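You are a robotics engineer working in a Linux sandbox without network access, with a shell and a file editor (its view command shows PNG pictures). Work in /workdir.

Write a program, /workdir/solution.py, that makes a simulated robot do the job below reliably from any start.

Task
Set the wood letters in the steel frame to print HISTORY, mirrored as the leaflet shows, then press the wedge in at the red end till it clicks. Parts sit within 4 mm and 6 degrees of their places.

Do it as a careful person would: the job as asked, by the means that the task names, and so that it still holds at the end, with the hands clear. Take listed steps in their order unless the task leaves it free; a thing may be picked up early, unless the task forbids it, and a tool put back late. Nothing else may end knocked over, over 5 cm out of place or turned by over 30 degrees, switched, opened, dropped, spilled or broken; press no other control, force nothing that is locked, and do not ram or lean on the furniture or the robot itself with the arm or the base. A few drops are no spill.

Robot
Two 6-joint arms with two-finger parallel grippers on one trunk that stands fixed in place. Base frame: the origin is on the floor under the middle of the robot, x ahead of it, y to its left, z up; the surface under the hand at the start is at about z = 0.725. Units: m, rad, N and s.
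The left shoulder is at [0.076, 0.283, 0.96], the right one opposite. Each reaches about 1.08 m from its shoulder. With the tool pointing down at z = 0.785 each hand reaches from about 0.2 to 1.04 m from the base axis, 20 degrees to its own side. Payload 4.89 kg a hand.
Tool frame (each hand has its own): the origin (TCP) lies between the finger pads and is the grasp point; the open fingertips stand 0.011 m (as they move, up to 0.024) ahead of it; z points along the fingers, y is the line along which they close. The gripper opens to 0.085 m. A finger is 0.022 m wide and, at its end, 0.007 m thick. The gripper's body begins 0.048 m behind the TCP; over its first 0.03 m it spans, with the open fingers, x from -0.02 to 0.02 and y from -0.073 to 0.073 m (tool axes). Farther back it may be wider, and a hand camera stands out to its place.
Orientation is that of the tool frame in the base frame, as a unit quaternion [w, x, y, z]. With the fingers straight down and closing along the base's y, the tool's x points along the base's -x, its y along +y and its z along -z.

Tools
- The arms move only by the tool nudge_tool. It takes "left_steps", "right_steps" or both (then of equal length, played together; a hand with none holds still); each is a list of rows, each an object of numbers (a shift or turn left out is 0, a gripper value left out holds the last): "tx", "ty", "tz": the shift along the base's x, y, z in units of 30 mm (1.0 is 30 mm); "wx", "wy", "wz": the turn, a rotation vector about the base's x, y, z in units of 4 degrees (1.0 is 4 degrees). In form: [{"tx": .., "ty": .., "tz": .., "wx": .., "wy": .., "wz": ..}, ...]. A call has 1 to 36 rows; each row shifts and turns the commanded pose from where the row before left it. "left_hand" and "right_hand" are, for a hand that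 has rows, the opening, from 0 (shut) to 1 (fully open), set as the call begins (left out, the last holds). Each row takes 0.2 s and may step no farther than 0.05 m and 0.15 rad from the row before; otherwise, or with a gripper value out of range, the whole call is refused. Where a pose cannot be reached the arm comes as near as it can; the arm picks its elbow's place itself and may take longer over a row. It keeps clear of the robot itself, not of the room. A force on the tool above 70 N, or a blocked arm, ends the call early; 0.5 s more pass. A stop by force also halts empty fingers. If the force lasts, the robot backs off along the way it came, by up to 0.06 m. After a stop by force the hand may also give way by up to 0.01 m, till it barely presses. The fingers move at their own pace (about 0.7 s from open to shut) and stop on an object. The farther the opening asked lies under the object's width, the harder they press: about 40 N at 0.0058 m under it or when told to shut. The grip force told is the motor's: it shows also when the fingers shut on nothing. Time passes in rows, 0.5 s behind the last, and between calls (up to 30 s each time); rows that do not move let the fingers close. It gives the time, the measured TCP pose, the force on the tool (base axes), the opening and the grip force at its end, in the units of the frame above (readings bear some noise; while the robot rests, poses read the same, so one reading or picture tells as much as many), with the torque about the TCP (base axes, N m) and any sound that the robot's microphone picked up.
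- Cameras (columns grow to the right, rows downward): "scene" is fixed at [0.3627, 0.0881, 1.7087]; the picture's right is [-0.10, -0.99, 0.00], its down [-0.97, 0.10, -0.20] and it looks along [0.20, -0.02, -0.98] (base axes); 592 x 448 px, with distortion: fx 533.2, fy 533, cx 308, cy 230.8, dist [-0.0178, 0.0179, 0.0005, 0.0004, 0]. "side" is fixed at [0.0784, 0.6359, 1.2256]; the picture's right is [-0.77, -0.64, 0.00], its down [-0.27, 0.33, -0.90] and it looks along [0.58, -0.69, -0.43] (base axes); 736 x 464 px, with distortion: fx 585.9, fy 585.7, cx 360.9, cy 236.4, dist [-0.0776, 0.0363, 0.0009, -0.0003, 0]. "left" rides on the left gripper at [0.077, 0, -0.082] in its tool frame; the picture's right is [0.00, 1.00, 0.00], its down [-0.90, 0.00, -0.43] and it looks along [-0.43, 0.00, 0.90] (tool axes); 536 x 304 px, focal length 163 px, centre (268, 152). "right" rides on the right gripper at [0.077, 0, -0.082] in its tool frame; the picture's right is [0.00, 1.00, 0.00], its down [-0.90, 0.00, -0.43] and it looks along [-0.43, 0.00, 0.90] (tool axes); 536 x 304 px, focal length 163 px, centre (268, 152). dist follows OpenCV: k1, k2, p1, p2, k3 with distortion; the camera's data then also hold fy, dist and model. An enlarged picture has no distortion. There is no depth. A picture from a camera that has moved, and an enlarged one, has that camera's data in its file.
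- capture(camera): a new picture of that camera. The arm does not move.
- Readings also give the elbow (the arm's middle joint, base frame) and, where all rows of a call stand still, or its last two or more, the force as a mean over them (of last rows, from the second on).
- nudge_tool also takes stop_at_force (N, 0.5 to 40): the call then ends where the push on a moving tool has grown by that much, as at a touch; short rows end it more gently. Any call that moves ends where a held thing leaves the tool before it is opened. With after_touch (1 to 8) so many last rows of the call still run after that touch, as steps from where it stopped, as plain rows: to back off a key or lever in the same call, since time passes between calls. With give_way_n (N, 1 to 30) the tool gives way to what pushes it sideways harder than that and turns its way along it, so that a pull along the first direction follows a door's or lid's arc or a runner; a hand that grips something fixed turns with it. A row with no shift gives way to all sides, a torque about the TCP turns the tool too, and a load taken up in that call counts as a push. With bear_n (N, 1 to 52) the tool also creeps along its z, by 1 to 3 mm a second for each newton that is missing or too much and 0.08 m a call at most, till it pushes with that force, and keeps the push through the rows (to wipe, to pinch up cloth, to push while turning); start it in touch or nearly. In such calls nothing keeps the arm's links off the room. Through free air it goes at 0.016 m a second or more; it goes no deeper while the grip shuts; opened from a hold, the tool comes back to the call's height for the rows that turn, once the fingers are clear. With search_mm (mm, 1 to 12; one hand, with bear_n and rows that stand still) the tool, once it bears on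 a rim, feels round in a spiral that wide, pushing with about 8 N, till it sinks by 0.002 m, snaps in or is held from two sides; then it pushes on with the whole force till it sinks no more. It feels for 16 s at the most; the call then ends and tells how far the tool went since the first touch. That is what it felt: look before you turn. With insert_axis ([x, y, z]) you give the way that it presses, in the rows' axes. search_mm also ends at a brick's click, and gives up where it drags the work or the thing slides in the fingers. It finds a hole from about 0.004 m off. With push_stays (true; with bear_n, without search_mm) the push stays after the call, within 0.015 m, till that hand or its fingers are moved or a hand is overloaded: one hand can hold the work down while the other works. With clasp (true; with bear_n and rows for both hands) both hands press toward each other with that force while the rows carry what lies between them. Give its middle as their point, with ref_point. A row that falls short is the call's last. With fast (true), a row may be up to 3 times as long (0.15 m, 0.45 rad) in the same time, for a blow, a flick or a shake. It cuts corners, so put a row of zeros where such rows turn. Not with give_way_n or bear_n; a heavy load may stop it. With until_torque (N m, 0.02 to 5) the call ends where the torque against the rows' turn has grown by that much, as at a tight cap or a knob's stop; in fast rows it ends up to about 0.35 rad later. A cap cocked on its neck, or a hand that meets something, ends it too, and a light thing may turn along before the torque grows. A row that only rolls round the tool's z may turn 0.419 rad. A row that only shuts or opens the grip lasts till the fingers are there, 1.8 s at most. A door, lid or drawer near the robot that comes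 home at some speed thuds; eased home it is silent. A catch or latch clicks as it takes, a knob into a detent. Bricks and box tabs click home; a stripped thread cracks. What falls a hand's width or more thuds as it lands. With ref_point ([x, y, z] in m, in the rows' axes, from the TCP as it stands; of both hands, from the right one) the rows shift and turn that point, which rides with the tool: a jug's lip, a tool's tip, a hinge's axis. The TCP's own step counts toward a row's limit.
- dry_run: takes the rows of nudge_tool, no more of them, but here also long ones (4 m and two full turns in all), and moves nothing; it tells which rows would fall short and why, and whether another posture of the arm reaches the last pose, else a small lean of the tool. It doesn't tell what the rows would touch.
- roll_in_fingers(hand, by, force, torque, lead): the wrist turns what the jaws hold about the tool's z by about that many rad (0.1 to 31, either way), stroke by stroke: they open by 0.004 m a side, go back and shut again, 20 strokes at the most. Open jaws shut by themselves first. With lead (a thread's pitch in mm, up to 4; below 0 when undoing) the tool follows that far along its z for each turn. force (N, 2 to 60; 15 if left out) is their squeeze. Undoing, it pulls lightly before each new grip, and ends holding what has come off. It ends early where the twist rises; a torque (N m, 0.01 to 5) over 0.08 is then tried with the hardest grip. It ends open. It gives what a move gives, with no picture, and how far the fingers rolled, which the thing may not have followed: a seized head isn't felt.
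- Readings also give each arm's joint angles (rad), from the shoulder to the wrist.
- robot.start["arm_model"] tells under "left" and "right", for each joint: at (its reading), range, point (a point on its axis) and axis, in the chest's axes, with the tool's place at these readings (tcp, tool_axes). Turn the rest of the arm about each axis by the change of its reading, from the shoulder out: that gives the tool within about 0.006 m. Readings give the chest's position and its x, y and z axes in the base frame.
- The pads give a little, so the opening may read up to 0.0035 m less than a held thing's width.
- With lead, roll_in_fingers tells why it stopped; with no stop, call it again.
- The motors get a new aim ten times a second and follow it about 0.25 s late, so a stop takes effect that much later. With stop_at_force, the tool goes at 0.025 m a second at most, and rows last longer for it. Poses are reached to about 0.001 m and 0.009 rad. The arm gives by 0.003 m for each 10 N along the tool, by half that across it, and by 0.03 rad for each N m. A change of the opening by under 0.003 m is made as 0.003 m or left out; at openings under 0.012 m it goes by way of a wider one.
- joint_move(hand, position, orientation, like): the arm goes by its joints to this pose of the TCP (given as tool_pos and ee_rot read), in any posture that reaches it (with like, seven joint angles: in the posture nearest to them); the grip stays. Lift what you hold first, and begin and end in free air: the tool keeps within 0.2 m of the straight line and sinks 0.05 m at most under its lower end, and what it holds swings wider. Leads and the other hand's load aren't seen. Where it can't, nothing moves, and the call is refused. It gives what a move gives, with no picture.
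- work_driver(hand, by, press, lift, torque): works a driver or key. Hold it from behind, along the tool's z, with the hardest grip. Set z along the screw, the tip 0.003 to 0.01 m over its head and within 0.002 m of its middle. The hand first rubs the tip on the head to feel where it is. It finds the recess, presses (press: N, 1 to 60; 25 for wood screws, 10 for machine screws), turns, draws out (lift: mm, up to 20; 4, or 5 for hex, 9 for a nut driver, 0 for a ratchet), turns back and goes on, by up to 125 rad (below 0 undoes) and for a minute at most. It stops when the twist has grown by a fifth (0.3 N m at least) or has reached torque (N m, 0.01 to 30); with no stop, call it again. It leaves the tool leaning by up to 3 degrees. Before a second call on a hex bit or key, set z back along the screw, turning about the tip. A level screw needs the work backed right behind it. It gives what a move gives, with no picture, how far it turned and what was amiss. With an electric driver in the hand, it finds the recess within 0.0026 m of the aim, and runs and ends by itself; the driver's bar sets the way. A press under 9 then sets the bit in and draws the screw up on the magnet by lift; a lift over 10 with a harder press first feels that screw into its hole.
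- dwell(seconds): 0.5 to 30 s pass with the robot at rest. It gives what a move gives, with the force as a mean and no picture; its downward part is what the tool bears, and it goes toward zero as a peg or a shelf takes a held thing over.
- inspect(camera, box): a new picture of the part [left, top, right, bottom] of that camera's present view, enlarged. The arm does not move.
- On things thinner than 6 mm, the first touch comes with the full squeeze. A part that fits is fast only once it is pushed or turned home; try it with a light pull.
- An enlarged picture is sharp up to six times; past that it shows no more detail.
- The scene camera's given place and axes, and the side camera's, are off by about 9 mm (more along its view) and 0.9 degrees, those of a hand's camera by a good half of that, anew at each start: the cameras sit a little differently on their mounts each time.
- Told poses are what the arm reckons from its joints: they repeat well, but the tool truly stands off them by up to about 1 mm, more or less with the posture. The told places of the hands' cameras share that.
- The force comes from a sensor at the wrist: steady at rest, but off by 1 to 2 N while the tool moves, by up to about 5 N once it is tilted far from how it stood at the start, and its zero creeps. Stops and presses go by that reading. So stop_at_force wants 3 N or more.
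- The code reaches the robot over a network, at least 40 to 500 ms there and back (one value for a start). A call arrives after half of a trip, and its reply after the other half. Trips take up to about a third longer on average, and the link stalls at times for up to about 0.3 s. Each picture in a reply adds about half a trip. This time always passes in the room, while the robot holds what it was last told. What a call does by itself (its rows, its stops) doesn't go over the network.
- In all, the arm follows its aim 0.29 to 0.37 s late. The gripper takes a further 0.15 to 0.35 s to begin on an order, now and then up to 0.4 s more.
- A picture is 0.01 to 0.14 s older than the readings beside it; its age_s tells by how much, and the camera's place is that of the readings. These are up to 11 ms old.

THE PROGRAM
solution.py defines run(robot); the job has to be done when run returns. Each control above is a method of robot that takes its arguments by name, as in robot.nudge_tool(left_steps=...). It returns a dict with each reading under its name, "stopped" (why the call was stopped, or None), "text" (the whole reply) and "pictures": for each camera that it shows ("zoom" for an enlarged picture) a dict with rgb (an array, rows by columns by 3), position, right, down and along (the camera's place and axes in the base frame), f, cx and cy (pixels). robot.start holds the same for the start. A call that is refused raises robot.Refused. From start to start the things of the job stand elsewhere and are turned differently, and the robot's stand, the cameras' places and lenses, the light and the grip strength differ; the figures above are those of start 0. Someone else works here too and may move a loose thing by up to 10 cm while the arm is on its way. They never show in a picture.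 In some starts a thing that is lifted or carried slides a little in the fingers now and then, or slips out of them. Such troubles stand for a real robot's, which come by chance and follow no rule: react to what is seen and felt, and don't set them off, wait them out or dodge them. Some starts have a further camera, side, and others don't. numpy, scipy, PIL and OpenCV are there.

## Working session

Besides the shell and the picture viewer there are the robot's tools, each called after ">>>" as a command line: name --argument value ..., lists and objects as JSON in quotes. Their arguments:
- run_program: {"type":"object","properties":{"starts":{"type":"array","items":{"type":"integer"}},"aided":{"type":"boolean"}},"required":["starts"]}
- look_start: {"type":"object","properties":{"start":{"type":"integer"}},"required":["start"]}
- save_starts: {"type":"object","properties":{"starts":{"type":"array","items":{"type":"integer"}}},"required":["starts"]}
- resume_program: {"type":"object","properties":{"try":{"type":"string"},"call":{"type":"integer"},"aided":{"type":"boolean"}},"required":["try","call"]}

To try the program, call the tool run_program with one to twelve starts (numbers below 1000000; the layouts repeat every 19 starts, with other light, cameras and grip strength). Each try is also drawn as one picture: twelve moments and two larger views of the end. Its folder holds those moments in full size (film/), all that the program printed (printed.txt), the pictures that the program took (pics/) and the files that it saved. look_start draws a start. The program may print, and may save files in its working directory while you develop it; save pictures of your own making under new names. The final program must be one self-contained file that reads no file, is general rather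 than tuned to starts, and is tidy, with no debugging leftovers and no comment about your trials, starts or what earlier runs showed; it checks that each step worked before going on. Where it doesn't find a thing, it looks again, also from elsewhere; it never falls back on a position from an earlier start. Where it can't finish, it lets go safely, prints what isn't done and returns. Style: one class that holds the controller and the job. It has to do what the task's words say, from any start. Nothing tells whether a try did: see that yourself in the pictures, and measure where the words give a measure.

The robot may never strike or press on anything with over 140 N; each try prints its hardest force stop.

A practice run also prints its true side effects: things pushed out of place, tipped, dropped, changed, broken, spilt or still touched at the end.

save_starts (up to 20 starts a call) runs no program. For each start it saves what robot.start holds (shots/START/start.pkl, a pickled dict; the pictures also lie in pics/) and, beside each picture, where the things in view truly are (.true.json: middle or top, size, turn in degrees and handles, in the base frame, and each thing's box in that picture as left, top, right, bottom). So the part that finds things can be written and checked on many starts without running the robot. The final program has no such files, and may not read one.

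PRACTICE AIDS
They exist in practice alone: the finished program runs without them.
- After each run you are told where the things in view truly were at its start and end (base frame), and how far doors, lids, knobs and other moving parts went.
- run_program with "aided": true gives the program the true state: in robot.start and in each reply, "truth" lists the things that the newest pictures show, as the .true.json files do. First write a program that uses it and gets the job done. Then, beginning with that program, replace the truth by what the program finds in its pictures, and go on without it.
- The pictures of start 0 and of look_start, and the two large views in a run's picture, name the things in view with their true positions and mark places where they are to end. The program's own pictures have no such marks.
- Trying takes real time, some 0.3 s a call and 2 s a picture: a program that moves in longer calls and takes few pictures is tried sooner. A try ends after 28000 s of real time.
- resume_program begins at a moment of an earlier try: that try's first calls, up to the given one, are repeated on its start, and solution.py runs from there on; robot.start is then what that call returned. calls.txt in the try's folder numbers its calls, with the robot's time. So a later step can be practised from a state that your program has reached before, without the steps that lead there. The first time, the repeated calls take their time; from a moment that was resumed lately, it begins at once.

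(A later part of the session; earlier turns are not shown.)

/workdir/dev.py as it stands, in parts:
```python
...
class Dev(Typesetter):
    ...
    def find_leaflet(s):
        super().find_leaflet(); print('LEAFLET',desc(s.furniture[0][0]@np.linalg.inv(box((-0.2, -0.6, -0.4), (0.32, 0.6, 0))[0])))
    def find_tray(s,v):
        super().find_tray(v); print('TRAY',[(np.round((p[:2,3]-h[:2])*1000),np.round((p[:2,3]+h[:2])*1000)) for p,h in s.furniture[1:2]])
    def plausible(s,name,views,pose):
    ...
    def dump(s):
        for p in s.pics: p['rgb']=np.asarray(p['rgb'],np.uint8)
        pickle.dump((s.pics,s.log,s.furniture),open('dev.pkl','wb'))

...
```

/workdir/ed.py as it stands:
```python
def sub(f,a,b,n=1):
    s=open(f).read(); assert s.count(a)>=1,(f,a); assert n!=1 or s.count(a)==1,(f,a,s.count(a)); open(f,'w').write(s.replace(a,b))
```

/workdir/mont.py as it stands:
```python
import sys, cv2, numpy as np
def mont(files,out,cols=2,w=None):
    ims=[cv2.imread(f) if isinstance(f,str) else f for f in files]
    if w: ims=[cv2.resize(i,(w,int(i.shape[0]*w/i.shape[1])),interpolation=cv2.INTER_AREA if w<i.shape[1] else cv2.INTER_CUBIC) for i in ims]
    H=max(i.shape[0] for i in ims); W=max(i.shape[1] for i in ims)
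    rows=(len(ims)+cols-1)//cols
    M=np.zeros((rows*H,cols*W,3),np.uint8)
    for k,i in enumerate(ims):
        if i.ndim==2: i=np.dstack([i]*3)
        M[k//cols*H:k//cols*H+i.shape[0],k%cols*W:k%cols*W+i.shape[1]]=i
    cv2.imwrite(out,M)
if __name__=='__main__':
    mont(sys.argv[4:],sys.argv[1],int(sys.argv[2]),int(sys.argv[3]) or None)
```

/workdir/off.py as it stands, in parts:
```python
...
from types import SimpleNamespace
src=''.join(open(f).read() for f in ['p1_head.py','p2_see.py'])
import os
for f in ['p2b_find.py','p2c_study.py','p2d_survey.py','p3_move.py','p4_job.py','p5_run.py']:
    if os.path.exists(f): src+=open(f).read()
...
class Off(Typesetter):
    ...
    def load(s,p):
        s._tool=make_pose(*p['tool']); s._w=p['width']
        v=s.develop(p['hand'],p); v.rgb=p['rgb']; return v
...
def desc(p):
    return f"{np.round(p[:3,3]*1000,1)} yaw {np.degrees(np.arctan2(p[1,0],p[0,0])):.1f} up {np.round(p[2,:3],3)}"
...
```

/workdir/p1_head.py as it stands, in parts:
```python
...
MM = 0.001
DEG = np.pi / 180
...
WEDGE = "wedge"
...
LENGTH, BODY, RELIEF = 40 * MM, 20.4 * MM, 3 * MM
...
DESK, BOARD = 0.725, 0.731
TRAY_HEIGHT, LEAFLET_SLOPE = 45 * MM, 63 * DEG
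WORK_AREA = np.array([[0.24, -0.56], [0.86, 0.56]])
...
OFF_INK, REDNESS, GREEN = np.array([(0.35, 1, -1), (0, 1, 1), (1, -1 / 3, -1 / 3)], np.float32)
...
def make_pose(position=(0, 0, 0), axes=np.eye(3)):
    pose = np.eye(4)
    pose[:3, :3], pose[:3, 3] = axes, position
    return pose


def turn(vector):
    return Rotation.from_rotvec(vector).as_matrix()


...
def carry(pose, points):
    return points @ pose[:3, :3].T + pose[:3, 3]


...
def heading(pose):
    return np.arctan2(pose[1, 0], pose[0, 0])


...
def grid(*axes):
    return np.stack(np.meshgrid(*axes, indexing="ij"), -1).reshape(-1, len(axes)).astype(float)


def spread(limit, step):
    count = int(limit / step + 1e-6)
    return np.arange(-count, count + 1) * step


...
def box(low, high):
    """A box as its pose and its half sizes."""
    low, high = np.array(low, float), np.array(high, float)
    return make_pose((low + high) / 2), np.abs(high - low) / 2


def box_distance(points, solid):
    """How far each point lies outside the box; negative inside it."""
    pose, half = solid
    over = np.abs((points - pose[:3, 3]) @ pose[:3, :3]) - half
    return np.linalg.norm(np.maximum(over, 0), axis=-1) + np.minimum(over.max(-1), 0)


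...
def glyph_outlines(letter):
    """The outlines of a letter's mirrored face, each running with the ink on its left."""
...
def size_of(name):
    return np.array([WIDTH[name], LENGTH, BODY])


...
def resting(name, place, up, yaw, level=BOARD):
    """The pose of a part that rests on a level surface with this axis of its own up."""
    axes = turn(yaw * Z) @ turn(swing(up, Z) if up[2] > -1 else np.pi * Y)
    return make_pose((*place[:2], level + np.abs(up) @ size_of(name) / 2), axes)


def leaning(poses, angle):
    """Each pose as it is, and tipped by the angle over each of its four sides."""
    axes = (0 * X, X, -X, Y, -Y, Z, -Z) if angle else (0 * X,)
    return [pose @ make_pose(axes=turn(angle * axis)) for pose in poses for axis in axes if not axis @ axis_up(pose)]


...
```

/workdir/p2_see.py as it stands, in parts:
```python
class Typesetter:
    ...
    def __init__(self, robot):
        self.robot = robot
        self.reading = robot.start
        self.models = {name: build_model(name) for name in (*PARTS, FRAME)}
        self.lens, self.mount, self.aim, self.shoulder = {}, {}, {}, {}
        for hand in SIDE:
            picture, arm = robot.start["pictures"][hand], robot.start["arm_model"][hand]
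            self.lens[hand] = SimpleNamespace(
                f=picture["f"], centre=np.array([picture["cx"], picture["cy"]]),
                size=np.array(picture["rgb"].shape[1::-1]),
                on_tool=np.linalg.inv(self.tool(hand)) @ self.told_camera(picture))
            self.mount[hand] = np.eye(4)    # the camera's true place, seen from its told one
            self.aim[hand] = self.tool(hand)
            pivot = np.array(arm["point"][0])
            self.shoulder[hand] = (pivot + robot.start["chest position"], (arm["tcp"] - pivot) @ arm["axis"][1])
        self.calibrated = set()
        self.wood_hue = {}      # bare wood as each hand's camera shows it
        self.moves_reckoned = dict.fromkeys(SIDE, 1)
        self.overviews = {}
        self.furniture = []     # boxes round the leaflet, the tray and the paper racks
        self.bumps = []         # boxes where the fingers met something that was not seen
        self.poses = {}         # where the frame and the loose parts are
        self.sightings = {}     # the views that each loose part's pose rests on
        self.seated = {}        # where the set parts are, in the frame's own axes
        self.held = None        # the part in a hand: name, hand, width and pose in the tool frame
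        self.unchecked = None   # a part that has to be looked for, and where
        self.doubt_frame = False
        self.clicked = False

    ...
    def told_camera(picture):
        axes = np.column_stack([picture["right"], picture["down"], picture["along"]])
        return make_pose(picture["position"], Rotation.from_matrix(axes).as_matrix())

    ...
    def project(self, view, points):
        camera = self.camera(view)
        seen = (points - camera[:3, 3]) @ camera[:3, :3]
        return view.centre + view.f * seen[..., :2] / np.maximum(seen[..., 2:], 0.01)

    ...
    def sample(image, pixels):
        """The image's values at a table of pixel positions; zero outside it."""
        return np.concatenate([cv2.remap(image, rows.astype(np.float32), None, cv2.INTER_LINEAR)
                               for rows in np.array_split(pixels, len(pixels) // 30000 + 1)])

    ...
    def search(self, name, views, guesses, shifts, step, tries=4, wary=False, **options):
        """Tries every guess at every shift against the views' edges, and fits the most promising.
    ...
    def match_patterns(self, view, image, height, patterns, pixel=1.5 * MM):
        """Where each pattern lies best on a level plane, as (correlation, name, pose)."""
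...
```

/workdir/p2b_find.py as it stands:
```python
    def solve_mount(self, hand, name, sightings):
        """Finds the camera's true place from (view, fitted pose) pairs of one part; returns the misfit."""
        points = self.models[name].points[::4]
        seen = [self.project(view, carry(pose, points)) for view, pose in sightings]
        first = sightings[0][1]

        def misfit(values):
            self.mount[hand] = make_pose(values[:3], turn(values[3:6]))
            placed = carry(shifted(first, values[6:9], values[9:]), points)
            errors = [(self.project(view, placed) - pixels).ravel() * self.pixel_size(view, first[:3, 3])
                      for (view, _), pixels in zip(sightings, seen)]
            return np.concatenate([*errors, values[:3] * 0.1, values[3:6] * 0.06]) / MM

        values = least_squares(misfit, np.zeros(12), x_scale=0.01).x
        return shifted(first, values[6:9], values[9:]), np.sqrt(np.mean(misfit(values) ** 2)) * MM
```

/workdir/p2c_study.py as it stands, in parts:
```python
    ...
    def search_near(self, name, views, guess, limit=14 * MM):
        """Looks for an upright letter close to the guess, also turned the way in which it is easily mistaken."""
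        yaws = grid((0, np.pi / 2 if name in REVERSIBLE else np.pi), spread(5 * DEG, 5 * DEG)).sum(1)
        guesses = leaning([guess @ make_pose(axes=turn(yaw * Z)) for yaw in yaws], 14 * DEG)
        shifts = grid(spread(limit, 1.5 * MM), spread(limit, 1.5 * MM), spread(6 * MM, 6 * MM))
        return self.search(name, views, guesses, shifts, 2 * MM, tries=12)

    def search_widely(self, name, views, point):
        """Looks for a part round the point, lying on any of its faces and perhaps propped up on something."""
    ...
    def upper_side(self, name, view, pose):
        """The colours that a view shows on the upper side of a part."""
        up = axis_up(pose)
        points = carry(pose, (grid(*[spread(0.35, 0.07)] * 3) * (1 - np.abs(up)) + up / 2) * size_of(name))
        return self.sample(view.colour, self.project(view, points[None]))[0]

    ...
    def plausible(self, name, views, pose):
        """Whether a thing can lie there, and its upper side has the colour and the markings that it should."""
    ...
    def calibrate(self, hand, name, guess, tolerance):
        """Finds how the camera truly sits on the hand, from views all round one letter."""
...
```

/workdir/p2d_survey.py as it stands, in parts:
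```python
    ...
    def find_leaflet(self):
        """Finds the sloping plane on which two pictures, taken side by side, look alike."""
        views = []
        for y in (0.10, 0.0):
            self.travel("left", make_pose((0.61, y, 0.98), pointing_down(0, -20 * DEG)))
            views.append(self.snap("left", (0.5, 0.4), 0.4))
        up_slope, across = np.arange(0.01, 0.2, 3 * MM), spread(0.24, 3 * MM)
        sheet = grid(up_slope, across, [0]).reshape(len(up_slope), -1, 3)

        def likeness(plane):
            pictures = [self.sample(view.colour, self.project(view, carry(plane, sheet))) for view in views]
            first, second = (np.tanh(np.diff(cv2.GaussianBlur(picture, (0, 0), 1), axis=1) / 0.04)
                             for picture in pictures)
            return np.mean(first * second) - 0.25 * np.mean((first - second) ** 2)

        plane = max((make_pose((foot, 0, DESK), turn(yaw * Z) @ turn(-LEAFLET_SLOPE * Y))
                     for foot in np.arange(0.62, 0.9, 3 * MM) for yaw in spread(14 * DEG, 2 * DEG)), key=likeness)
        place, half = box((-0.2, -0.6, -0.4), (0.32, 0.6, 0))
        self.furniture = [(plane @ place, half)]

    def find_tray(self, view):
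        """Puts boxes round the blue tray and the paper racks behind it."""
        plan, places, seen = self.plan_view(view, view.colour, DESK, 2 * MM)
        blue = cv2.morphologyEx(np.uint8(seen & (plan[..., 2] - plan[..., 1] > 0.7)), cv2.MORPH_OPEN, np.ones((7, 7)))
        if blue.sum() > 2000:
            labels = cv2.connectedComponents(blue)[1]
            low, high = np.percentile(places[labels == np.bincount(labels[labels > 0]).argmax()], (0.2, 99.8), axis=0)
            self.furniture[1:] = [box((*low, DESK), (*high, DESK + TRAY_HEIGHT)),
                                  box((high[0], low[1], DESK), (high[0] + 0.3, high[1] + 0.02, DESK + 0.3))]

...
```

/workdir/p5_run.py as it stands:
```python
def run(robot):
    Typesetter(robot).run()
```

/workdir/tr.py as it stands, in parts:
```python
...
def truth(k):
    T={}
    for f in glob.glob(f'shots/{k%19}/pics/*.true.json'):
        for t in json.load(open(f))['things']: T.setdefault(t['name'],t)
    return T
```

View /tmp/a.png

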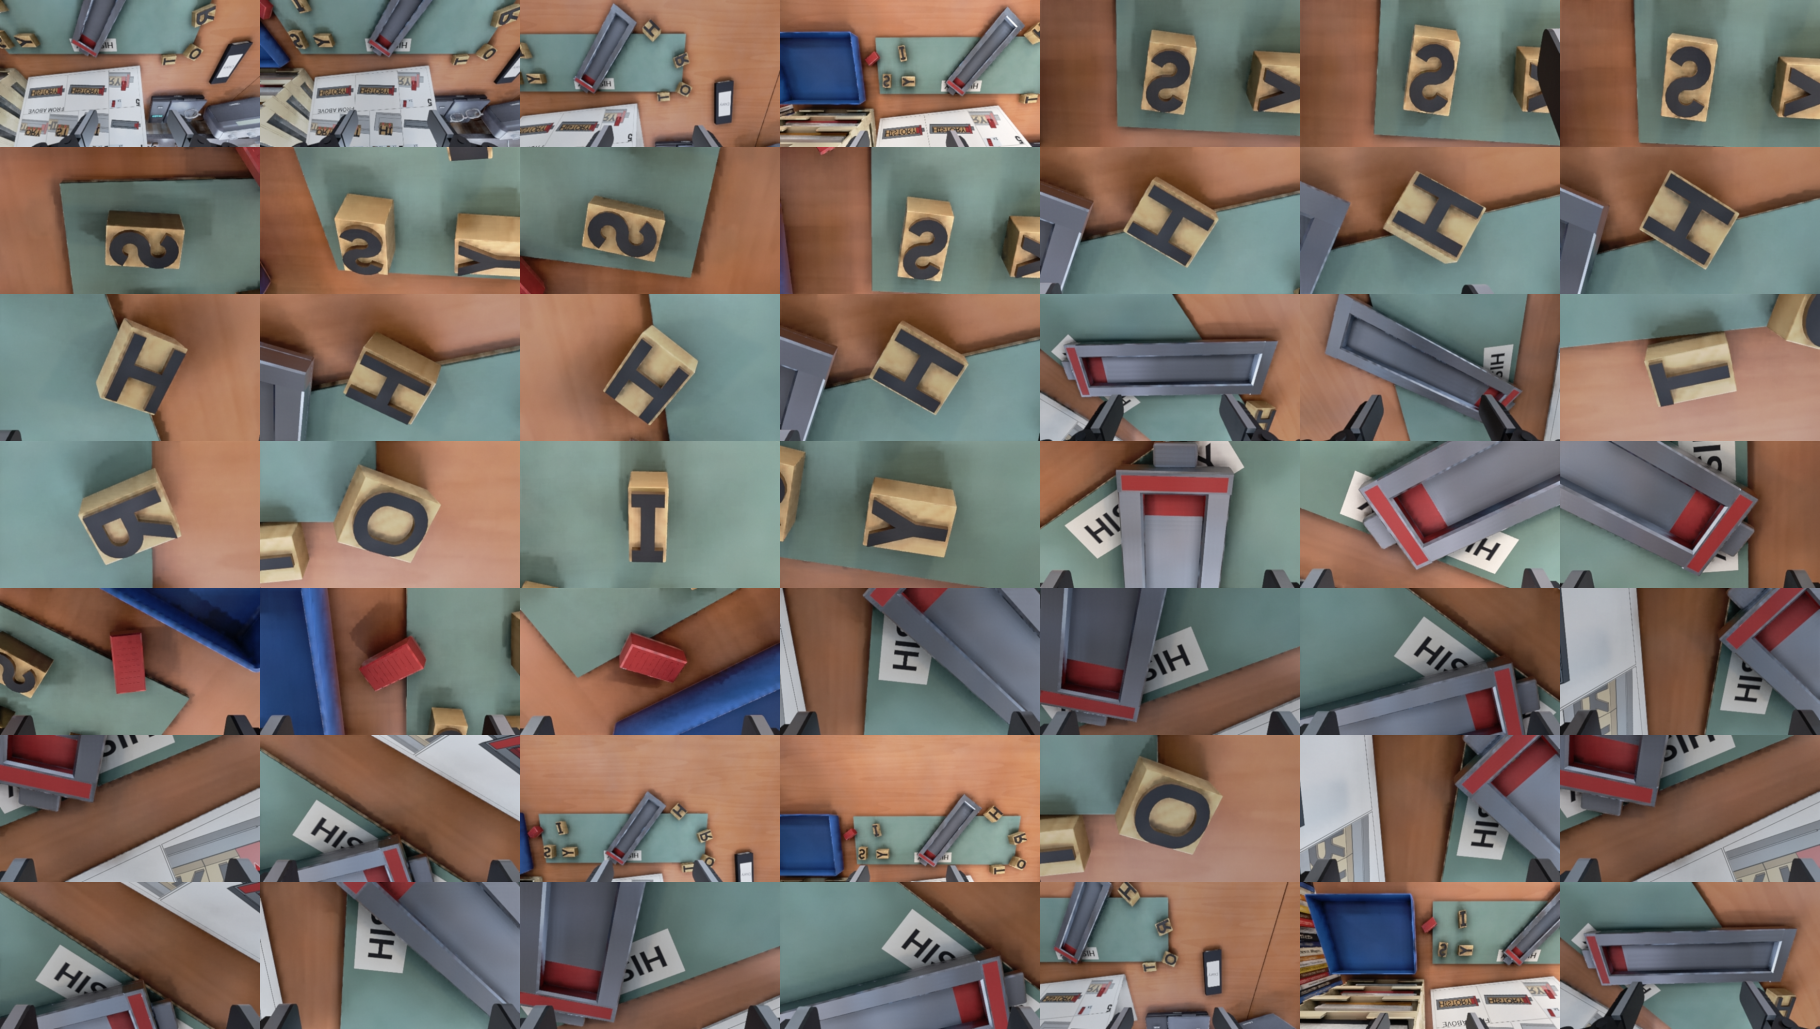

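```bash
cd /workdir && cat > rp.py <<'E'
from off import *
import json, glob
def raw(s,run,n,hand,width=0.085):
    f=f'runs/{run}/pics/{n:03d}_zoom'
    p=json.load(open(f+'.json')); p['rgb']=cv2.imread(f+'.png')[...,::-1].copy()
    t=s.told_camera(p)@np.linalg.inv(s.lens[hand].on_tool)
    return s.load(dict(p,hand=hand,tool=(t[:3,3],t[:3,:3]),width=width))
E
cat > e2.py <<'E'
from rp import *
s=Off(); run='036_start1908'
ids=[int(f[-12:-9]) for f in sorted(glob.glob(f'runs/{run}/pics/*_zoom.png'))]
print(ids[22],ids[39])
for k,name,xy,yaw in ((22,'O',(.636,.285),-24),(39,'O',(.636,.285),-24),(20,'T',(.661,.22),-173),(21,'R',(.549,.268),-158),(17,'H',(.47,.18),135)):
    v=raw(s,run,ids[k],'left')
    pose,score=s.search_near(name,[v],resting(name,xy,Z,yaw*DEG))
    c=s.upper_side(name,v,pose)
    print(name,round(score,2),desc(pose),'redness pct',np.percentile(c@REDNESS,(10,25,50,75,90)).round(2),'plaus',s.plausible(name,[v],pose))
E
python e2.py
```

```text
62 110
O 0.8 [637.9 287.8 735.7] yaw -23.7 up [ 0.095 -0.202  0.975] redness pct [-0.13 -0.09 -0.01  0.07  0.08] plaus True
O 0.8 [637.8 287.8 735.5] yaw -23.7 up [ 0.095 -0.202  0.975] redness pct [-0.13 -0.09  0.02  0.07  0.08] plaus True
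T 0.8 [663.7 223.3 730. ] yaw -172.9 up [-0.003 -0.006  1.   ] redness pct [-0.11 -0.1  -0.08  0.07  0.09] plaus True
R 0.79 [551.  271.8 735.9] yaw -157.8 up [-0.005  0.001  1.   ] redness pct [-0.08 -0.03  0.08  0.09  0.09] plaus True
H 0.75 [472.9 183.  734.8] yaw 135.6 up [-0.149 -0.146  0.978] redness pct [-0.14 -0.12  0.04  0.06  0.07] plaus True
```

```bash
cd /workdir && cat > e3.py <<'E'
from rp import *
s=Off(); run='036_start1908'
ids=[int(f[-12:-9]) for f in sorted(glob.glob(f'runs/{run}/pics/*_zoom.png'))]
for n in ids[2:]:
    p=json.load(open(f'runs/{run}/pics/{n:03d}_zoom.json'))
    if p['position'][2]>1.05:
        hand='left' if p['position'][1]>0 else 'right'
        s.overviews={hand:raw(s,run,n,hand)}
        m=s.match_patterns(s.overviews[hand],s.overviews[hand].colour@-OFF_INK,BOARD+BODY+RELIEF,{'O':(glyph_outlines('O'),-size_of('O')[:2]/2,size_of('O')[:2]/2)})
        m.sort(key=lambda x:-x[0])
        print(n,hand,[(round(sc,2),np.round(p[:2,3]*1000).tolist(),round(heading(p)/DEG)) for sc,_,p in m[:5]])
E
python e3.py; cd runs/036_start1908/pics; python /workdir/mont.py /tmp/a.png 7 260 $(ls *_zoom.png | tail -56)
```

```text
9 left [(0.82, [635.0, 288.0], 142), (0.81, [635.0, 289.0], 127), (0.81, [635.0, 288.0], 165), (0.81, [636.0, 288.0], 97), (0.81, [635.0, 288.0], 135)]
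13 right [(0.52, [632.0, -76.0], 82), (0.51, [632.0, -76.0], 90), (0.5, [631.0, -76.0], 75), (0.5, [632.0, -76.0], 97), (0.49, [632.0, -76.0], 68)]
103 left [(0.59, [634.0, 286.0], 97), (0.58, [635.0, 287.0], 105), (0.58, [635.0, 286.0], 0), (0.57, [634.0, 286.0], 112), (0.57, [634.0, 286.0], 172)]
106 right [(0.56, [641.0, 277.0], 105), (0.55, [641.0, 278.0], 112), (0.54, [640.0, 278.0], 97), (0.54, [640.0, 278.0], 120), (0.54, [640.0, 277.0], 127)]
127 left [(0.9, [636.0, 291.0], 158), (0.89, [636.0, 291.0], 165), (0.89, [636.0, 290.0], 172), (0.88, [636.0, 291.0], 150), (0.87, [636.0, 290.0], 0)]
130 right [(0.49, [770.0, -84.0], 135), (0.48, [764.0, -370.0], 142), (0.48, [763.0, -404.0], 135), (0.48, [763.0, -408.0], 142), (0.48, [771.0, -82.0], 142)]
180 right [(0.51, [472.0, 71.0], 97), (0.51, [627.0, -79.0], 68), (0.51, [627.0, -78.0], 75), (0.5, [627.0, -80.0], 82), (0.5, [628.0, -80.0], 90)]
183 left [(0.86, [634.0, 290.0], 165), (0.86, [634.0, 289.0], 142), (0.85, [634.0, 289.0], 172), (0.85, [633.0, 289.0], 158), (0.85, [634.0, 289.0], 52)]
280 left [(0.91, [687.0, 288.0], 142), (0.9, [687.0, 289.0], 150), (0.9, [686.0, 288.0], 135), (0.89, [687.0, 288.0], 165), (0.89, [687.0, 288.0], 127)]
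283 right [(0.71, [470.0, 98.0], 7), (0.7, [469.0, 98.0], 15), (0.69, [470.0, 97.0], 0), (0.68, [469.0, 98.0], 22), (0.65, [470.0, 98.0], 172)]
299 left [(0.53, [447.0, 84.0], 112), (0.53, [447.0, 84.0], 105), (0.53, [448.0, 83.0], 120), (0.49, [446.0, 84.0], 97), (0.48, [447.0, 83.0], 127)]
303 right [(0.72, [689.0, 275.0], 0), (0.56, [687.0, 275.0], 7), (0.55, [469.0, 99.0], 15), (0.54, [469.0, 100.0], 7), (0.53, [469.0, 99.0], 22)]
319 left [(0.92, [687.0, 292.0], 158), (0.91, [687.0, 293.0], 150), (0.91, [687.0, 292.0], 142), (0.9, [687.0, 292.0], 135), (0.89, [687.0, 292.0], 127)]
323 right [(0.5, [763.0, -404.0], 135), (0.49, [770.0, -84.0], 135), (0.49, [763.0, -400.0], 142), (0.48, [771.0, -82.0], 142), (0.47, [763.0, -402.0], 37)]
356 left [(0.91, [684.0, 291.0], 150), (0.91, [684.0, 290.0], 142), (0.9, [684.0, 290.0], 158), (0.9, [685.0, 291.0], 127), (0.89, [684.0, 290.0], 165)]
359 right [(0.69, [468.0, 96.0], 7), (0.68, [468.0, 97.0], 15), (0.67, [468.0, 97.0], 0), (0.66, [468.0, 97.0], 22), (0.62, [468.0, 97.0], 172)]
```

View /tmp/a.png

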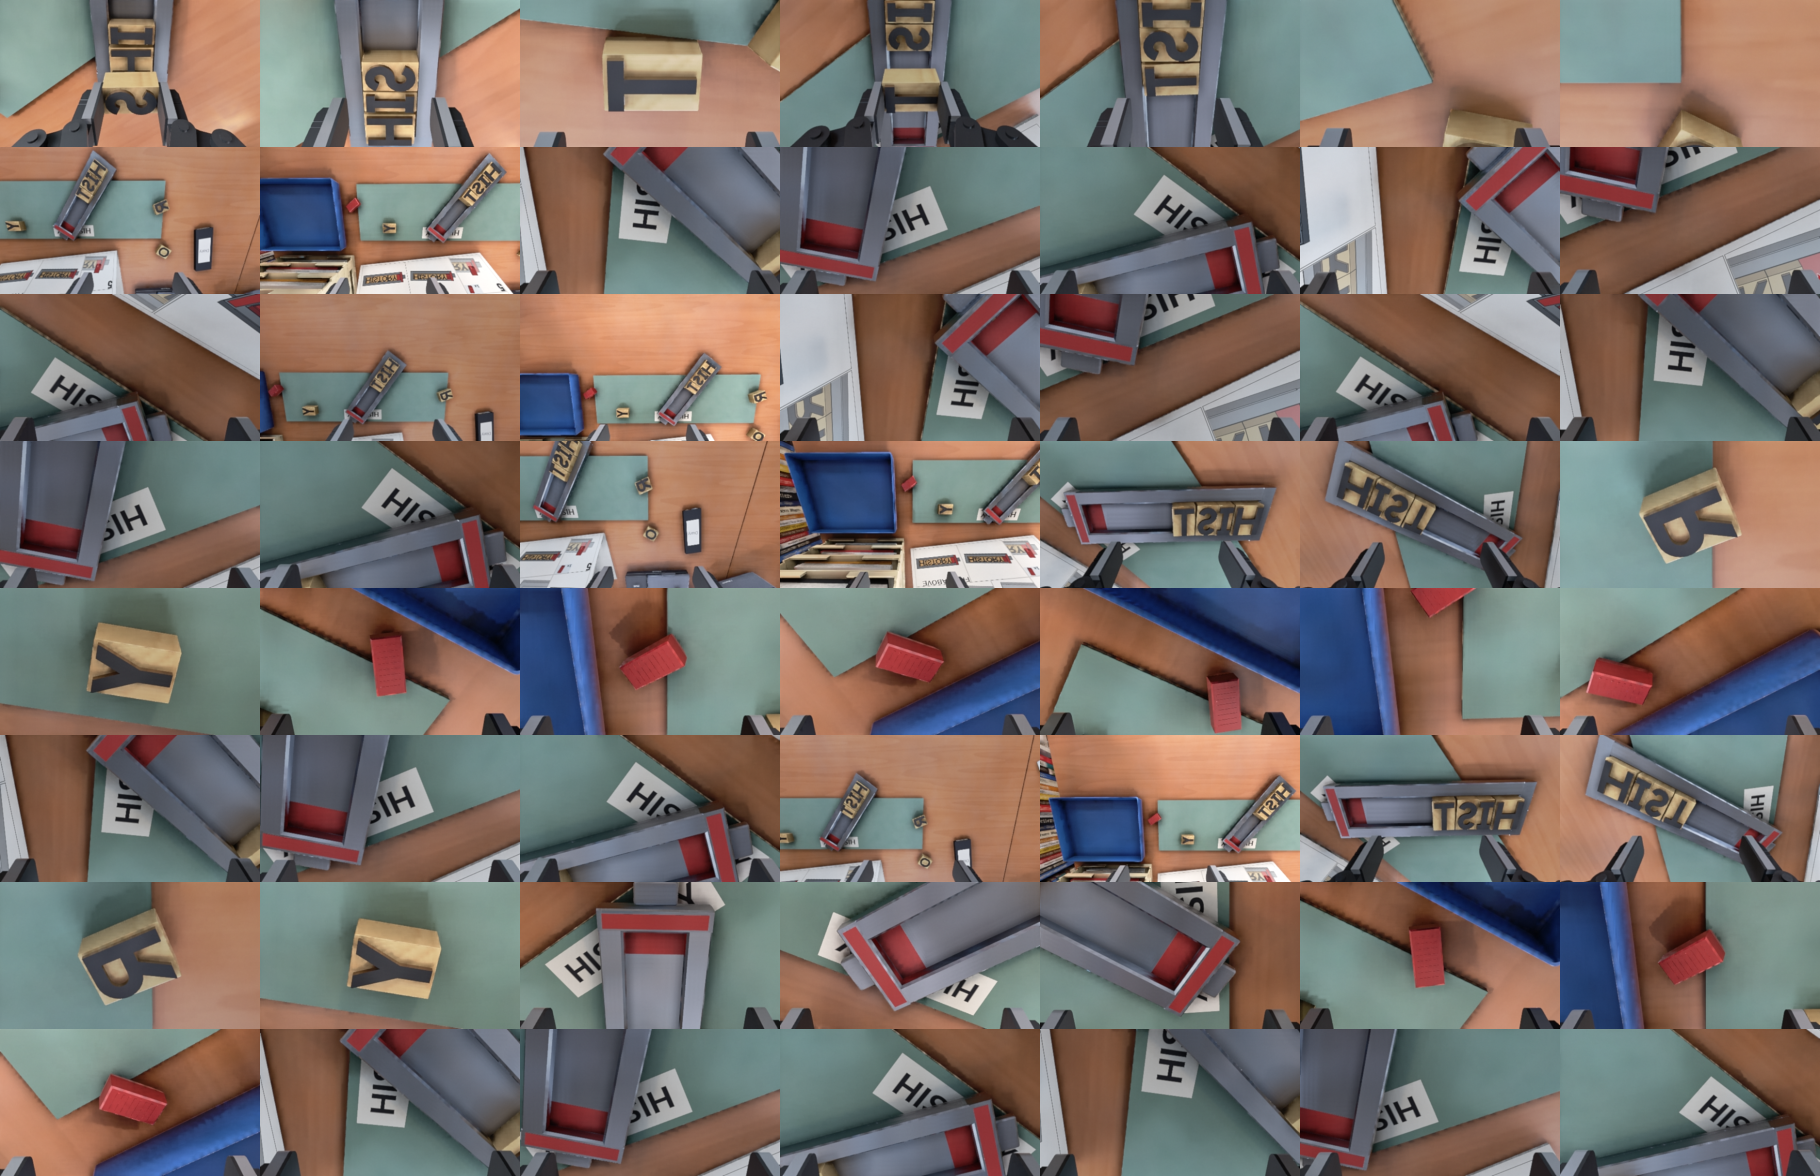

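```bash
cd /workdir && cat > e4.py <<'E'
from rp import *
run='036_start1908'
ids=[int(f[-12:-9]) for f in sorted(glob.glob(f'runs/{run}/pics/*_zoom.png'))]
class R(Off):
    def travel(s,*a,**k): pass
    def snap(s,hand,*a): return raw(s,run,s.q.pop(0),hand)
    def look_from(s,hand,*a,**k): return raw(s,run,s.q.pop(0),hand)
s=R(); s.q=ids[:2]; s.find_leaflet()
print('leaflet',desc(s.furniture[0][0]@np.linalg.inv(box((-0.2, -0.6, -0.4), (0.32, 0.6, 0))[0])))
print('gap of moved O to furniture',box_distance(np.array([[.687,.288,BOARD+BODY/2]]),s.furniture[0]))
s.q=ids[4:11]; s.calibrate('right','S',resting('S',(.6,-.25),Z,-95*DEG),.45e-3)
s.q=ids[11:18]; s.calibrate('left','H',resting('H',(.47,.18),Z,135*DEG),.45e-3)
print(s.calibrated,{k:desc(v) for k,v in s.poses.items()})
pickle.dump(s.mount,open('/tmp/m1908.pkl','wb'))
for n,yaws in ((62,(142.5,127.5,165,97.5)),(110,(97.5,105,0))):
    v=raw(s,run,n,'left')
    for yaw in yaws:
        p,sc=s.search_near('O',[v],resting('O',(.635,.288),Z,yaw*DEG)); print(n,yaw,round(sc,2),desc(p))
for tr in ((81,84,88),(335,337,339),(378,380,382)):
    print(tr,[ids.index(t) for t in tr])
print(ids[28:31], ids[-56+29:-56+35], ids[-56+47:-56+50])
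for tr in (ids[28:31], ids[-56+29:-56+32], ids[-56+47:-56+50]):
    vs=[raw(s,run,n,'right') for n in tr]
    p,sc=s.search_widely(WEDGE,vs,np.array([.535,-.29,.741])); print(tr,round(sc,2),desc(p))
    p,sc=s.search(WEDGE,vs,leaning([resting(WEDGE,(.535,-.29),Z,-147*DEG)],14*DEG),grid([0],[0],[-.002]),.003); print('   direct',round(sc,2),desc(p))
E
python e4.py; python - <<'E'
import json,glob
for k in (0,8):
    for t in json.load(open(glob.glob(f'/workdir/shots/{k}/pics/*scene*.true.json')[0])):
        if any(w in t['name'] for w in ('leaflet','disc player','radio','board','tray','shelf','glasses','diary')): print(k,{a:b for a,b in t.items() if a not in('box',)})
E
```

```text
leaflet [707.   0. 725.] yaw 8.0 up [0.891 0.    0.454]
gap of moved O to furniture [-0.01071184]
{'left', 'right'} {'S': '[ 599.9 -250.3  740.1] yaw -94.6 up [ 0.005 -0.02   1.   ]', 'H': '[470.3 180.2 739.4] yaw 135.5 up [-0.159 -0.155  0.975]'}
62 142.5 0.8 [636.7 284.5 739.1] yaw 156.2 up [-0.095  0.197  0.976]
62 127.5 0.54 [635.5 284.3 740.9] yaw 151.1 up [-0.099  0.212  0.972]
62 165 0.8 [636.7 284.5 739.1] yaw 156.3 up [-0.095  0.197  0.976]
62 97.5 0.55 [637.6 284.6 738. ] yaw 161.3 up [-0.105  0.186  0.977]
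110 97.5 0.54 [637.4 284.6 737.8] yaw 162.0 up [-0.104  0.188  0.977]
110 105 0.42 [638.8 285.4 735.1] yaw 173.9 up [-0.059  0.144  0.988]
110 0 0.8 [636.6 284.5 738.8] yaw -23.7 up [ 0.094 -0.196  0.976]
(81, 84, 88) [29, 30, 31]
(335, 337, 339) [119, 120, 121]
(378, 380, 382) [137, 138, 139]
[79, 81, 84] [335, 337, 339, 342, 344, 346] [378, 380, 382]
[79, 81, 84] 0.67 [ 534.8 -289.7  738.9] yaw 32.7 up [0.112 0.197 0.974]
   direct 0.67 [ 534.8 -289.7  738.9] yaw -147.3 up [-0.112 -0.197  0.974]
[335, 337, 339] 0.67 [ 534.8 -289.6  738.4] yaw 32.6 up [0.114 0.193 0.974]
   direct 0.67 [ 534.8 -289.6  738.4] yaw -147.4 up [-0.115 -0.194  0.974]
[378, 380, 382] 0.66 [ 534.7 -289.8  738.4] yaw -147.1 up [-0.114 -0.186  0.976]
   direct 0.66 [ 534.7 -289.8  738.3] yaw -147.1 up [-0.114 -0.187  0.976]Traceback (most recent call last):
  File "<stdin>", line 4, in <module>
  File "<stdin>", line 4, in <genexpr>
TypeError: string indices must be integers, not 'str'
```

```bash
cd /workdir; ls runs/*/dev.pkl | wc -l; ls shots | tr '\n' ' '; ls shots/0 shots/0/pics; python - <<'E'
import json,glob
for k in (0,8):
    d=json.load(open(glob.glob(f'/workdir/shots/{k}/pics/*scene*.true.json')[0]))
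    print(type(d), list(d)[:5] if isinstance(d,dict) else '')
    things=d['things'] if isinstance(d,dict) and 'things' in d else d
    for t in things:
        if any(w in t['name'] for w in ('leaflet','disc player','radio','board','tray','shelf','glasses','diary')): print(k,{a:b for a,b in t.items() if a not in('box',)})
E
cat tr.py
```

```text
37
0 1 10 11 12 13 14 15 16 17 18 2 3 4 5 6 7 8 9 shots/0:
pics
start.pkl

shots/0/pics:
000_left.json
000_left.png
000_left.true.json
000_right.json
000_right.png
000_right.true.json
000_scene.json
000_scene.png
000_scene.true.json
000_side.json
000_side.png
000_side.true.json
<class 'dict'> ['time_s', 'things']
0 {'name': 'in tray', 'centre': [0.62, -0.412, 0.747], 'size': [0.26, 0.2, 0.045], 'yaw': -90.0, 'tilt': 0, 'foot_top_z': [0.725, 0.77]}
<class 'dict'> ['time_s', 'things']
8 {'name': 'pocket diary', 'centre': [0.686, 0.427, 0.733], 'size': [0.055, 0.15, 0.016], 'yaw': -81.0, 'tilt': 0, 'foot_top_z': [0.725, 0.741]}
import json,glob
def truth(k):
    T={}
    for f in glob.glob(f'shots/{k%19}/pics/*.true.json'):
        for t in json.load(open(f))['things']: T.setdefault(t['name'],t)
    return T
```

```bash
cd /workdir && cat > e5.py <<'E'
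from rp import *
from tr import truth
import re
seen=set()
for k in range(19):
    for n,t in truth(k).items():
        if any(w in n for w in ('leaflet','disc player','radio','board','shelf','glasses')) and n not in seen and abs(truth(k).get('wood letter s',{'centre':[0,0]})['centre'][0]-.6)<.01 and abs(truth(k)['wood letter s']['centre'][1]+.25)<.01:
            seen.add(n); print(k,{a:b for a,b in t.items() if a!='box'})
pairs={}
for f in sorted(glob.glob('runs/0[1-3]*/dev.pkl')):
    if int(f[5:8])<11: continue
    try: pics=pickle.load(open(f,'rb'))[0]
    except Exception as e: continue
    if len(pics)>2 and abs(pics[0]['tool'][0][2]-.98)<.005: pairs[f.split('/')[1]]=pics[:2]
s=Off()
for d in sorted(glob.glob('runs/03[56]*')):
    ps=[]
    for f in sorted(glob.glob(d+'/pics/*_zoom.png'))[:2]:
        p=json.load(open(f[:-4]+'.json')); p['rgb']=cv2.imread(f)[...,::-1].copy(); t=s.told_camera(p)@np.linalg.inv(s.lens['left'].on_tool)
        ps.append(dict(p,hand='left',tool=(t[:3,3],t[:3,:3]),width=.085))
    pairs[d.split('/')[1]]=ps
pickle.dump(pairs,open('leaf.pkl','wb')); print(len(pairs),sorted({int(k.split('start')[1])%19 for k in pairs}))
E
python e5.py; ls -la leaf.pkl
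```

```text
3 {'name': 'wood type board', 'centre': [0.56, 0.0, 0.728], 'size': [0.56, 0.17, 0.006], 'yaw': -90.0, 'tilt': 0, 'foot_top_z': [0.725, 0.731]}
3 {'name': 'disc player play key', 'centre': [0.881, 0.235, 0.765], 'handles': [[0.881, 0.235, 0.767]], 'moves': 'slides', 'axis': [0.0, 0.0, -1.0], 'now': -0.0, 'shut_open': [0.0, 0.002]}
6 {'name': 'wood type leaflet', 'centre': [0.827, -0.044, 0.858], 'size': [0.42, 0.193, 0.265], 'yaw': -84.0, 'tilt': 0, 'foot_top_z': [0.725, 0.99]}
37 [0, 1, 2, 3, 4, 5, 6, 7, 8, 9, 10, 11, 12, 13, 14, 15, 16, 17, 18]
-rw-r--r-- 1 agent agent 36227451 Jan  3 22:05 leaf.pkl
```

```bash
cd /workdir && python - <<'E'
from ed import sub
sub('p2d_survey.py','''        """Finds the sloping plane on which two pictures, taken side by side, look alike."""
''','''        """Puts boxes round the leaflet and round what stands farther back on the desk.

        The leaflet is the white stretch of the sloping plane on which two pictures, taken side by side, look alike.
        """
''')
sub('p2d_survey.py','''        up_slope, across = np.arange(0.01, 0.2, 3 * MM), spread(0.24, 3 * MM)
        sheet = grid(up_slope, across, [0]).reshape(len(up_slope), -1, 3)

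        def likeness(plane):
            pictures = [self.sample(view.colour, self.project(view, carry(plane, sheet))) for view in views]
            first, second = (np.tanh(np.diff(cv2.GaussianBlur(picture, (0, 0), 1), axis=1) / 0.04)
                             for picture in pictures)
''','''        up_slope, middle, whole = np.arange(0.01, 0.2, 3 * MM), spread(0.24, 3 * MM), spread(0.42, 3 * MM)

        def pictures(plane, across):
            sheet = carry(plane, grid(up_slope, across, [0]).reshape(len(up_slope), -1, 3))
            return [self.sample(view.colour, self.project(view, sheet)) for view in views]

        def likeness(plane):
            first, second = (np.tanh(np.diff(cv2.GaussianBlur(picture, (0, 0), 1), axis=1) / 0.04)
                             for picture in pictures(plane, middle))
''')
sub('p2d_survey.py','''        place, half = box((-0.2, -0.6, -0.4), (0.32, 0.6, 0))
        self.furniture = [(plane @ place, half)]
''','''        colours = np.concatenate(pictures(plane, whole))
        whiteness = np.percentile(colours[..., 0] - 2 * np.linalg.norm(colours[..., 1:], axis=2), 60, axis=0)
        count = int(LEAFLET_WIDTH / (3 * MM))
        left_edge = whole[np.convolve(whiteness, np.ones(count), "valid").argmax() + count - 1]
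        behind = make_pose(plane[:3, 3] + 0.1 * X, turn(-LEAFLET_SLOPE * Y))
        self.furniture = [(slope @ place, half) for slope, end in ((plane, left_edge + 15 * MM), (behind, 0.7))
                          for place, half in [box((-0.2, -0.6, -0.4), (0.32, end, 0))]]
''')
sub('p2d_survey.py','''            self.furniture[1:] = [box''','''            self.furniture[2:] = [box''')
sub('p1_head.py','TRAY_HEIGHT, LEAFLET_SLOPE = 45 * MM, 63 * DEG','TRAY_HEIGHT, LEAFLET_WIDTH, LEAFLET_SLOPE = 45 * MM, 0.42, 63 * DEG')
sub('p1_head.py','# boxes round the leaflet, the tray and the paper racks','# boxes round the leaflet, the back of the desk, the tray and the paper racks')
sub('dev.py',"print('LEAFLET',desc(s.furniture[0][0]@np.linalg.inv(box((-0.2, -0.6, -0.4), (0.32, 0.6, 0))[0])))","p,h=s.furniture[0]; print('LEAFLET corner',desc(p@make_pose((-.06,h[1],h[2]))))")
sub('dev.py',"s.furniture[1:2]","s.furniture[2:3]")
E
cat > e6.py <<'E'
from rp import *
from tr import truth
class R(Off):
    def travel(s,*a,**k): pass
    def snap(s,hand,*a): s.v.append(s.load(s.q.pop(0))); return s.v[-1]
ims=[]
for run,ps in pickle.load(open('leaf.pkl','rb')).items():
    s=R(); s.q=list(ps); s.v=[]; t=time.time(); s.find_leaflet(); p,h=s.furniture[0]
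    c=p@make_pose((-.06,h[1],h[2])); T=truth(int(run.split('start')[1])).get('wood type leaflet')
    err=(c[:2,3]-T['centre'][:2])@(turn((T['yaw']+90)*DEG*Z)@Y)[:2]-.21 if T else np.nan
    print(run,desc(c)[:34],'margin',round(err*1000,1),T and T['yaw']+90,round(time.time()-t,1))
    im=s.v[0].rgb[...,::-1].copy(); px=s.project(s.v[0],carry(c,np.array([[.2,0,0],[0,0,0],[0,-.435,0]])))
    cv2.polylines(im,[px.astype(np.int32)],False,(0,255,0),2); ims.append(im)
mont(ims,'/tmp/a.png',6,300)
E
python e6.py
```

```text
012_start21 [731.5 185.9 725. ] yaw -2.0 up [0 margin nan None 1.2
012_start26 [737. 150. 725.] yaw 0.0 up [0.891 margin nan None 1.2
016_start40 [725. 183. 725.] yaw 0.0 up [0.891 margin nan None 1.2
016_start49 [713.5 158.9 725. ] yaw 2.0 up [0. margin 20.5 3.0 1.2
016_start55 [727.2 149.9 725. ] yaw -2.0 up [0 margin nan None 1.2
016_start56 [769.2 149.9 725. ] yaw -2.0 up [0 margin 16.1 -2.0 1.2
017_start59 [728. 183. 725.] yaw 0.0 up [0.891 margin nan None 1.2
017_start68 [715.  143.6 725. ] yaw 4.0 up [0. margin 5.2 3.0 1.2
017_start74 [715.4 155.9 725. ] yaw -2.0 up [0 margin nan None 1.2
017_start75 [763.3 152.9 725. ] yaw -2.0 up [0 margin 18.9 -2.0 1.2
018_start46 [690.4 139.6 725. ] yaw 8.0 up [0. margin nan None 1.2
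020_start51 [789.8 197.5 725. ] yaw -4.0 up [0 margin 19.9 -1.0 1.4
020_start68 [715.  143.6 725. ] yaw 4.0 up [0. margin 5.2 3.0 1.4
027_start25 [713.1 170.1 725. ] yaw 6.0 up [0. margin 14.8 6.0 1.5
027_start28 [690.1 130.  725. ] yaw 10.0 up [0 margin nan None 1.5
027_start29 [704.1 167.9 725. ] yaw 2.0 up [0. margin 11.9 0.0 1.3
027_start31 [710.1 170.6 725. ] yaw 4.0 up [0. margin nan None 1.3
028_start33 [791.9  98.8 725. ] yaw -4.0 up [0 margin nan None 1.2
028_start34 [759.  57. 725.] yaw 2.0 up [0.891 margin nan None 1.2
028_start35 [725. 150. 725.] yaw 0.0 up [0.891 margin nan None 1.2
028_start39 [735.7 209.9 725. ] yaw 2.0 up [0. margin nan None 1.2
029_start112 [733.4 155.9 725. ] yaw -2.0 up [0 margin nan None 1.2
029_start131 [724.4 155.9 725. ] yaw -2.0 up [0 margin nan None 1.2
033_start52 [800.9  98.8 725. ] yaw -4.0 up [0 margin nan None 1.2
034_start150 [736.2 149.9 725. ] yaw -2.0 up [0 margin nan None 1.2
034_start76 [776. 228. 725.] yaw 0.0 up [0.891 margin nan None 1.3
034_start95 [777.6 218.9 725. ] yaw -2.0 up [0 margin nan None 1.2
035_start1901 [746. 207. 725.] yaw 0.0 up [0.891 margin nan None 1.2
035_start1902 [737. 186. 725.] yaw 0.0 up [0.891 margin nan None 1.2
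035_start1903 [740. 159. 725.] yaw 0.0 up [0.891 margin nan None 1.2
035_start1904 [764. 240. 725.] yaw 0.0 up [0.891 margin 12.1 -1.0 1.2
035_start1905 [737.2 116.4 725. ] yaw -6.0 up [0 margin nan None 1.3
036_start1906 [713.1 170.1 725. ] yaw 6.0 up [0. margin 14.8 6.0 1.2
036_start1907 [737. 141. 725.] yaw 0.0 up [0.891 margin nan None 1.2
036_start1908 [686.5 145.6 725. ] yaw 8.0 up [0. margin nan None 1.2
036_start1917 [727.5 158.9 725. ] yaw -2.0 up [0 margin nan None 1.2
036_start1918 [754.1 146.9 725. ] yaw -2.0 up [0 margin 12.6 -2.0 1.2Traceback (most recent call last):
  File "<stdin>", line 37, in <module>
  File "/workdir/ed.py", line 2, in sub
    s=open(f).read(); assert s.count(a)>=1,(f,a); assert n!=1 or s.count(a)==1,(f,a,s.count(a)); open(f,'w').write(s.replace(a,b))
                             ^^^^^^^^^^^^^
AssertionError: ('p1_head.py', '# boxes round the leaflet, the tray and the paper racks')
```

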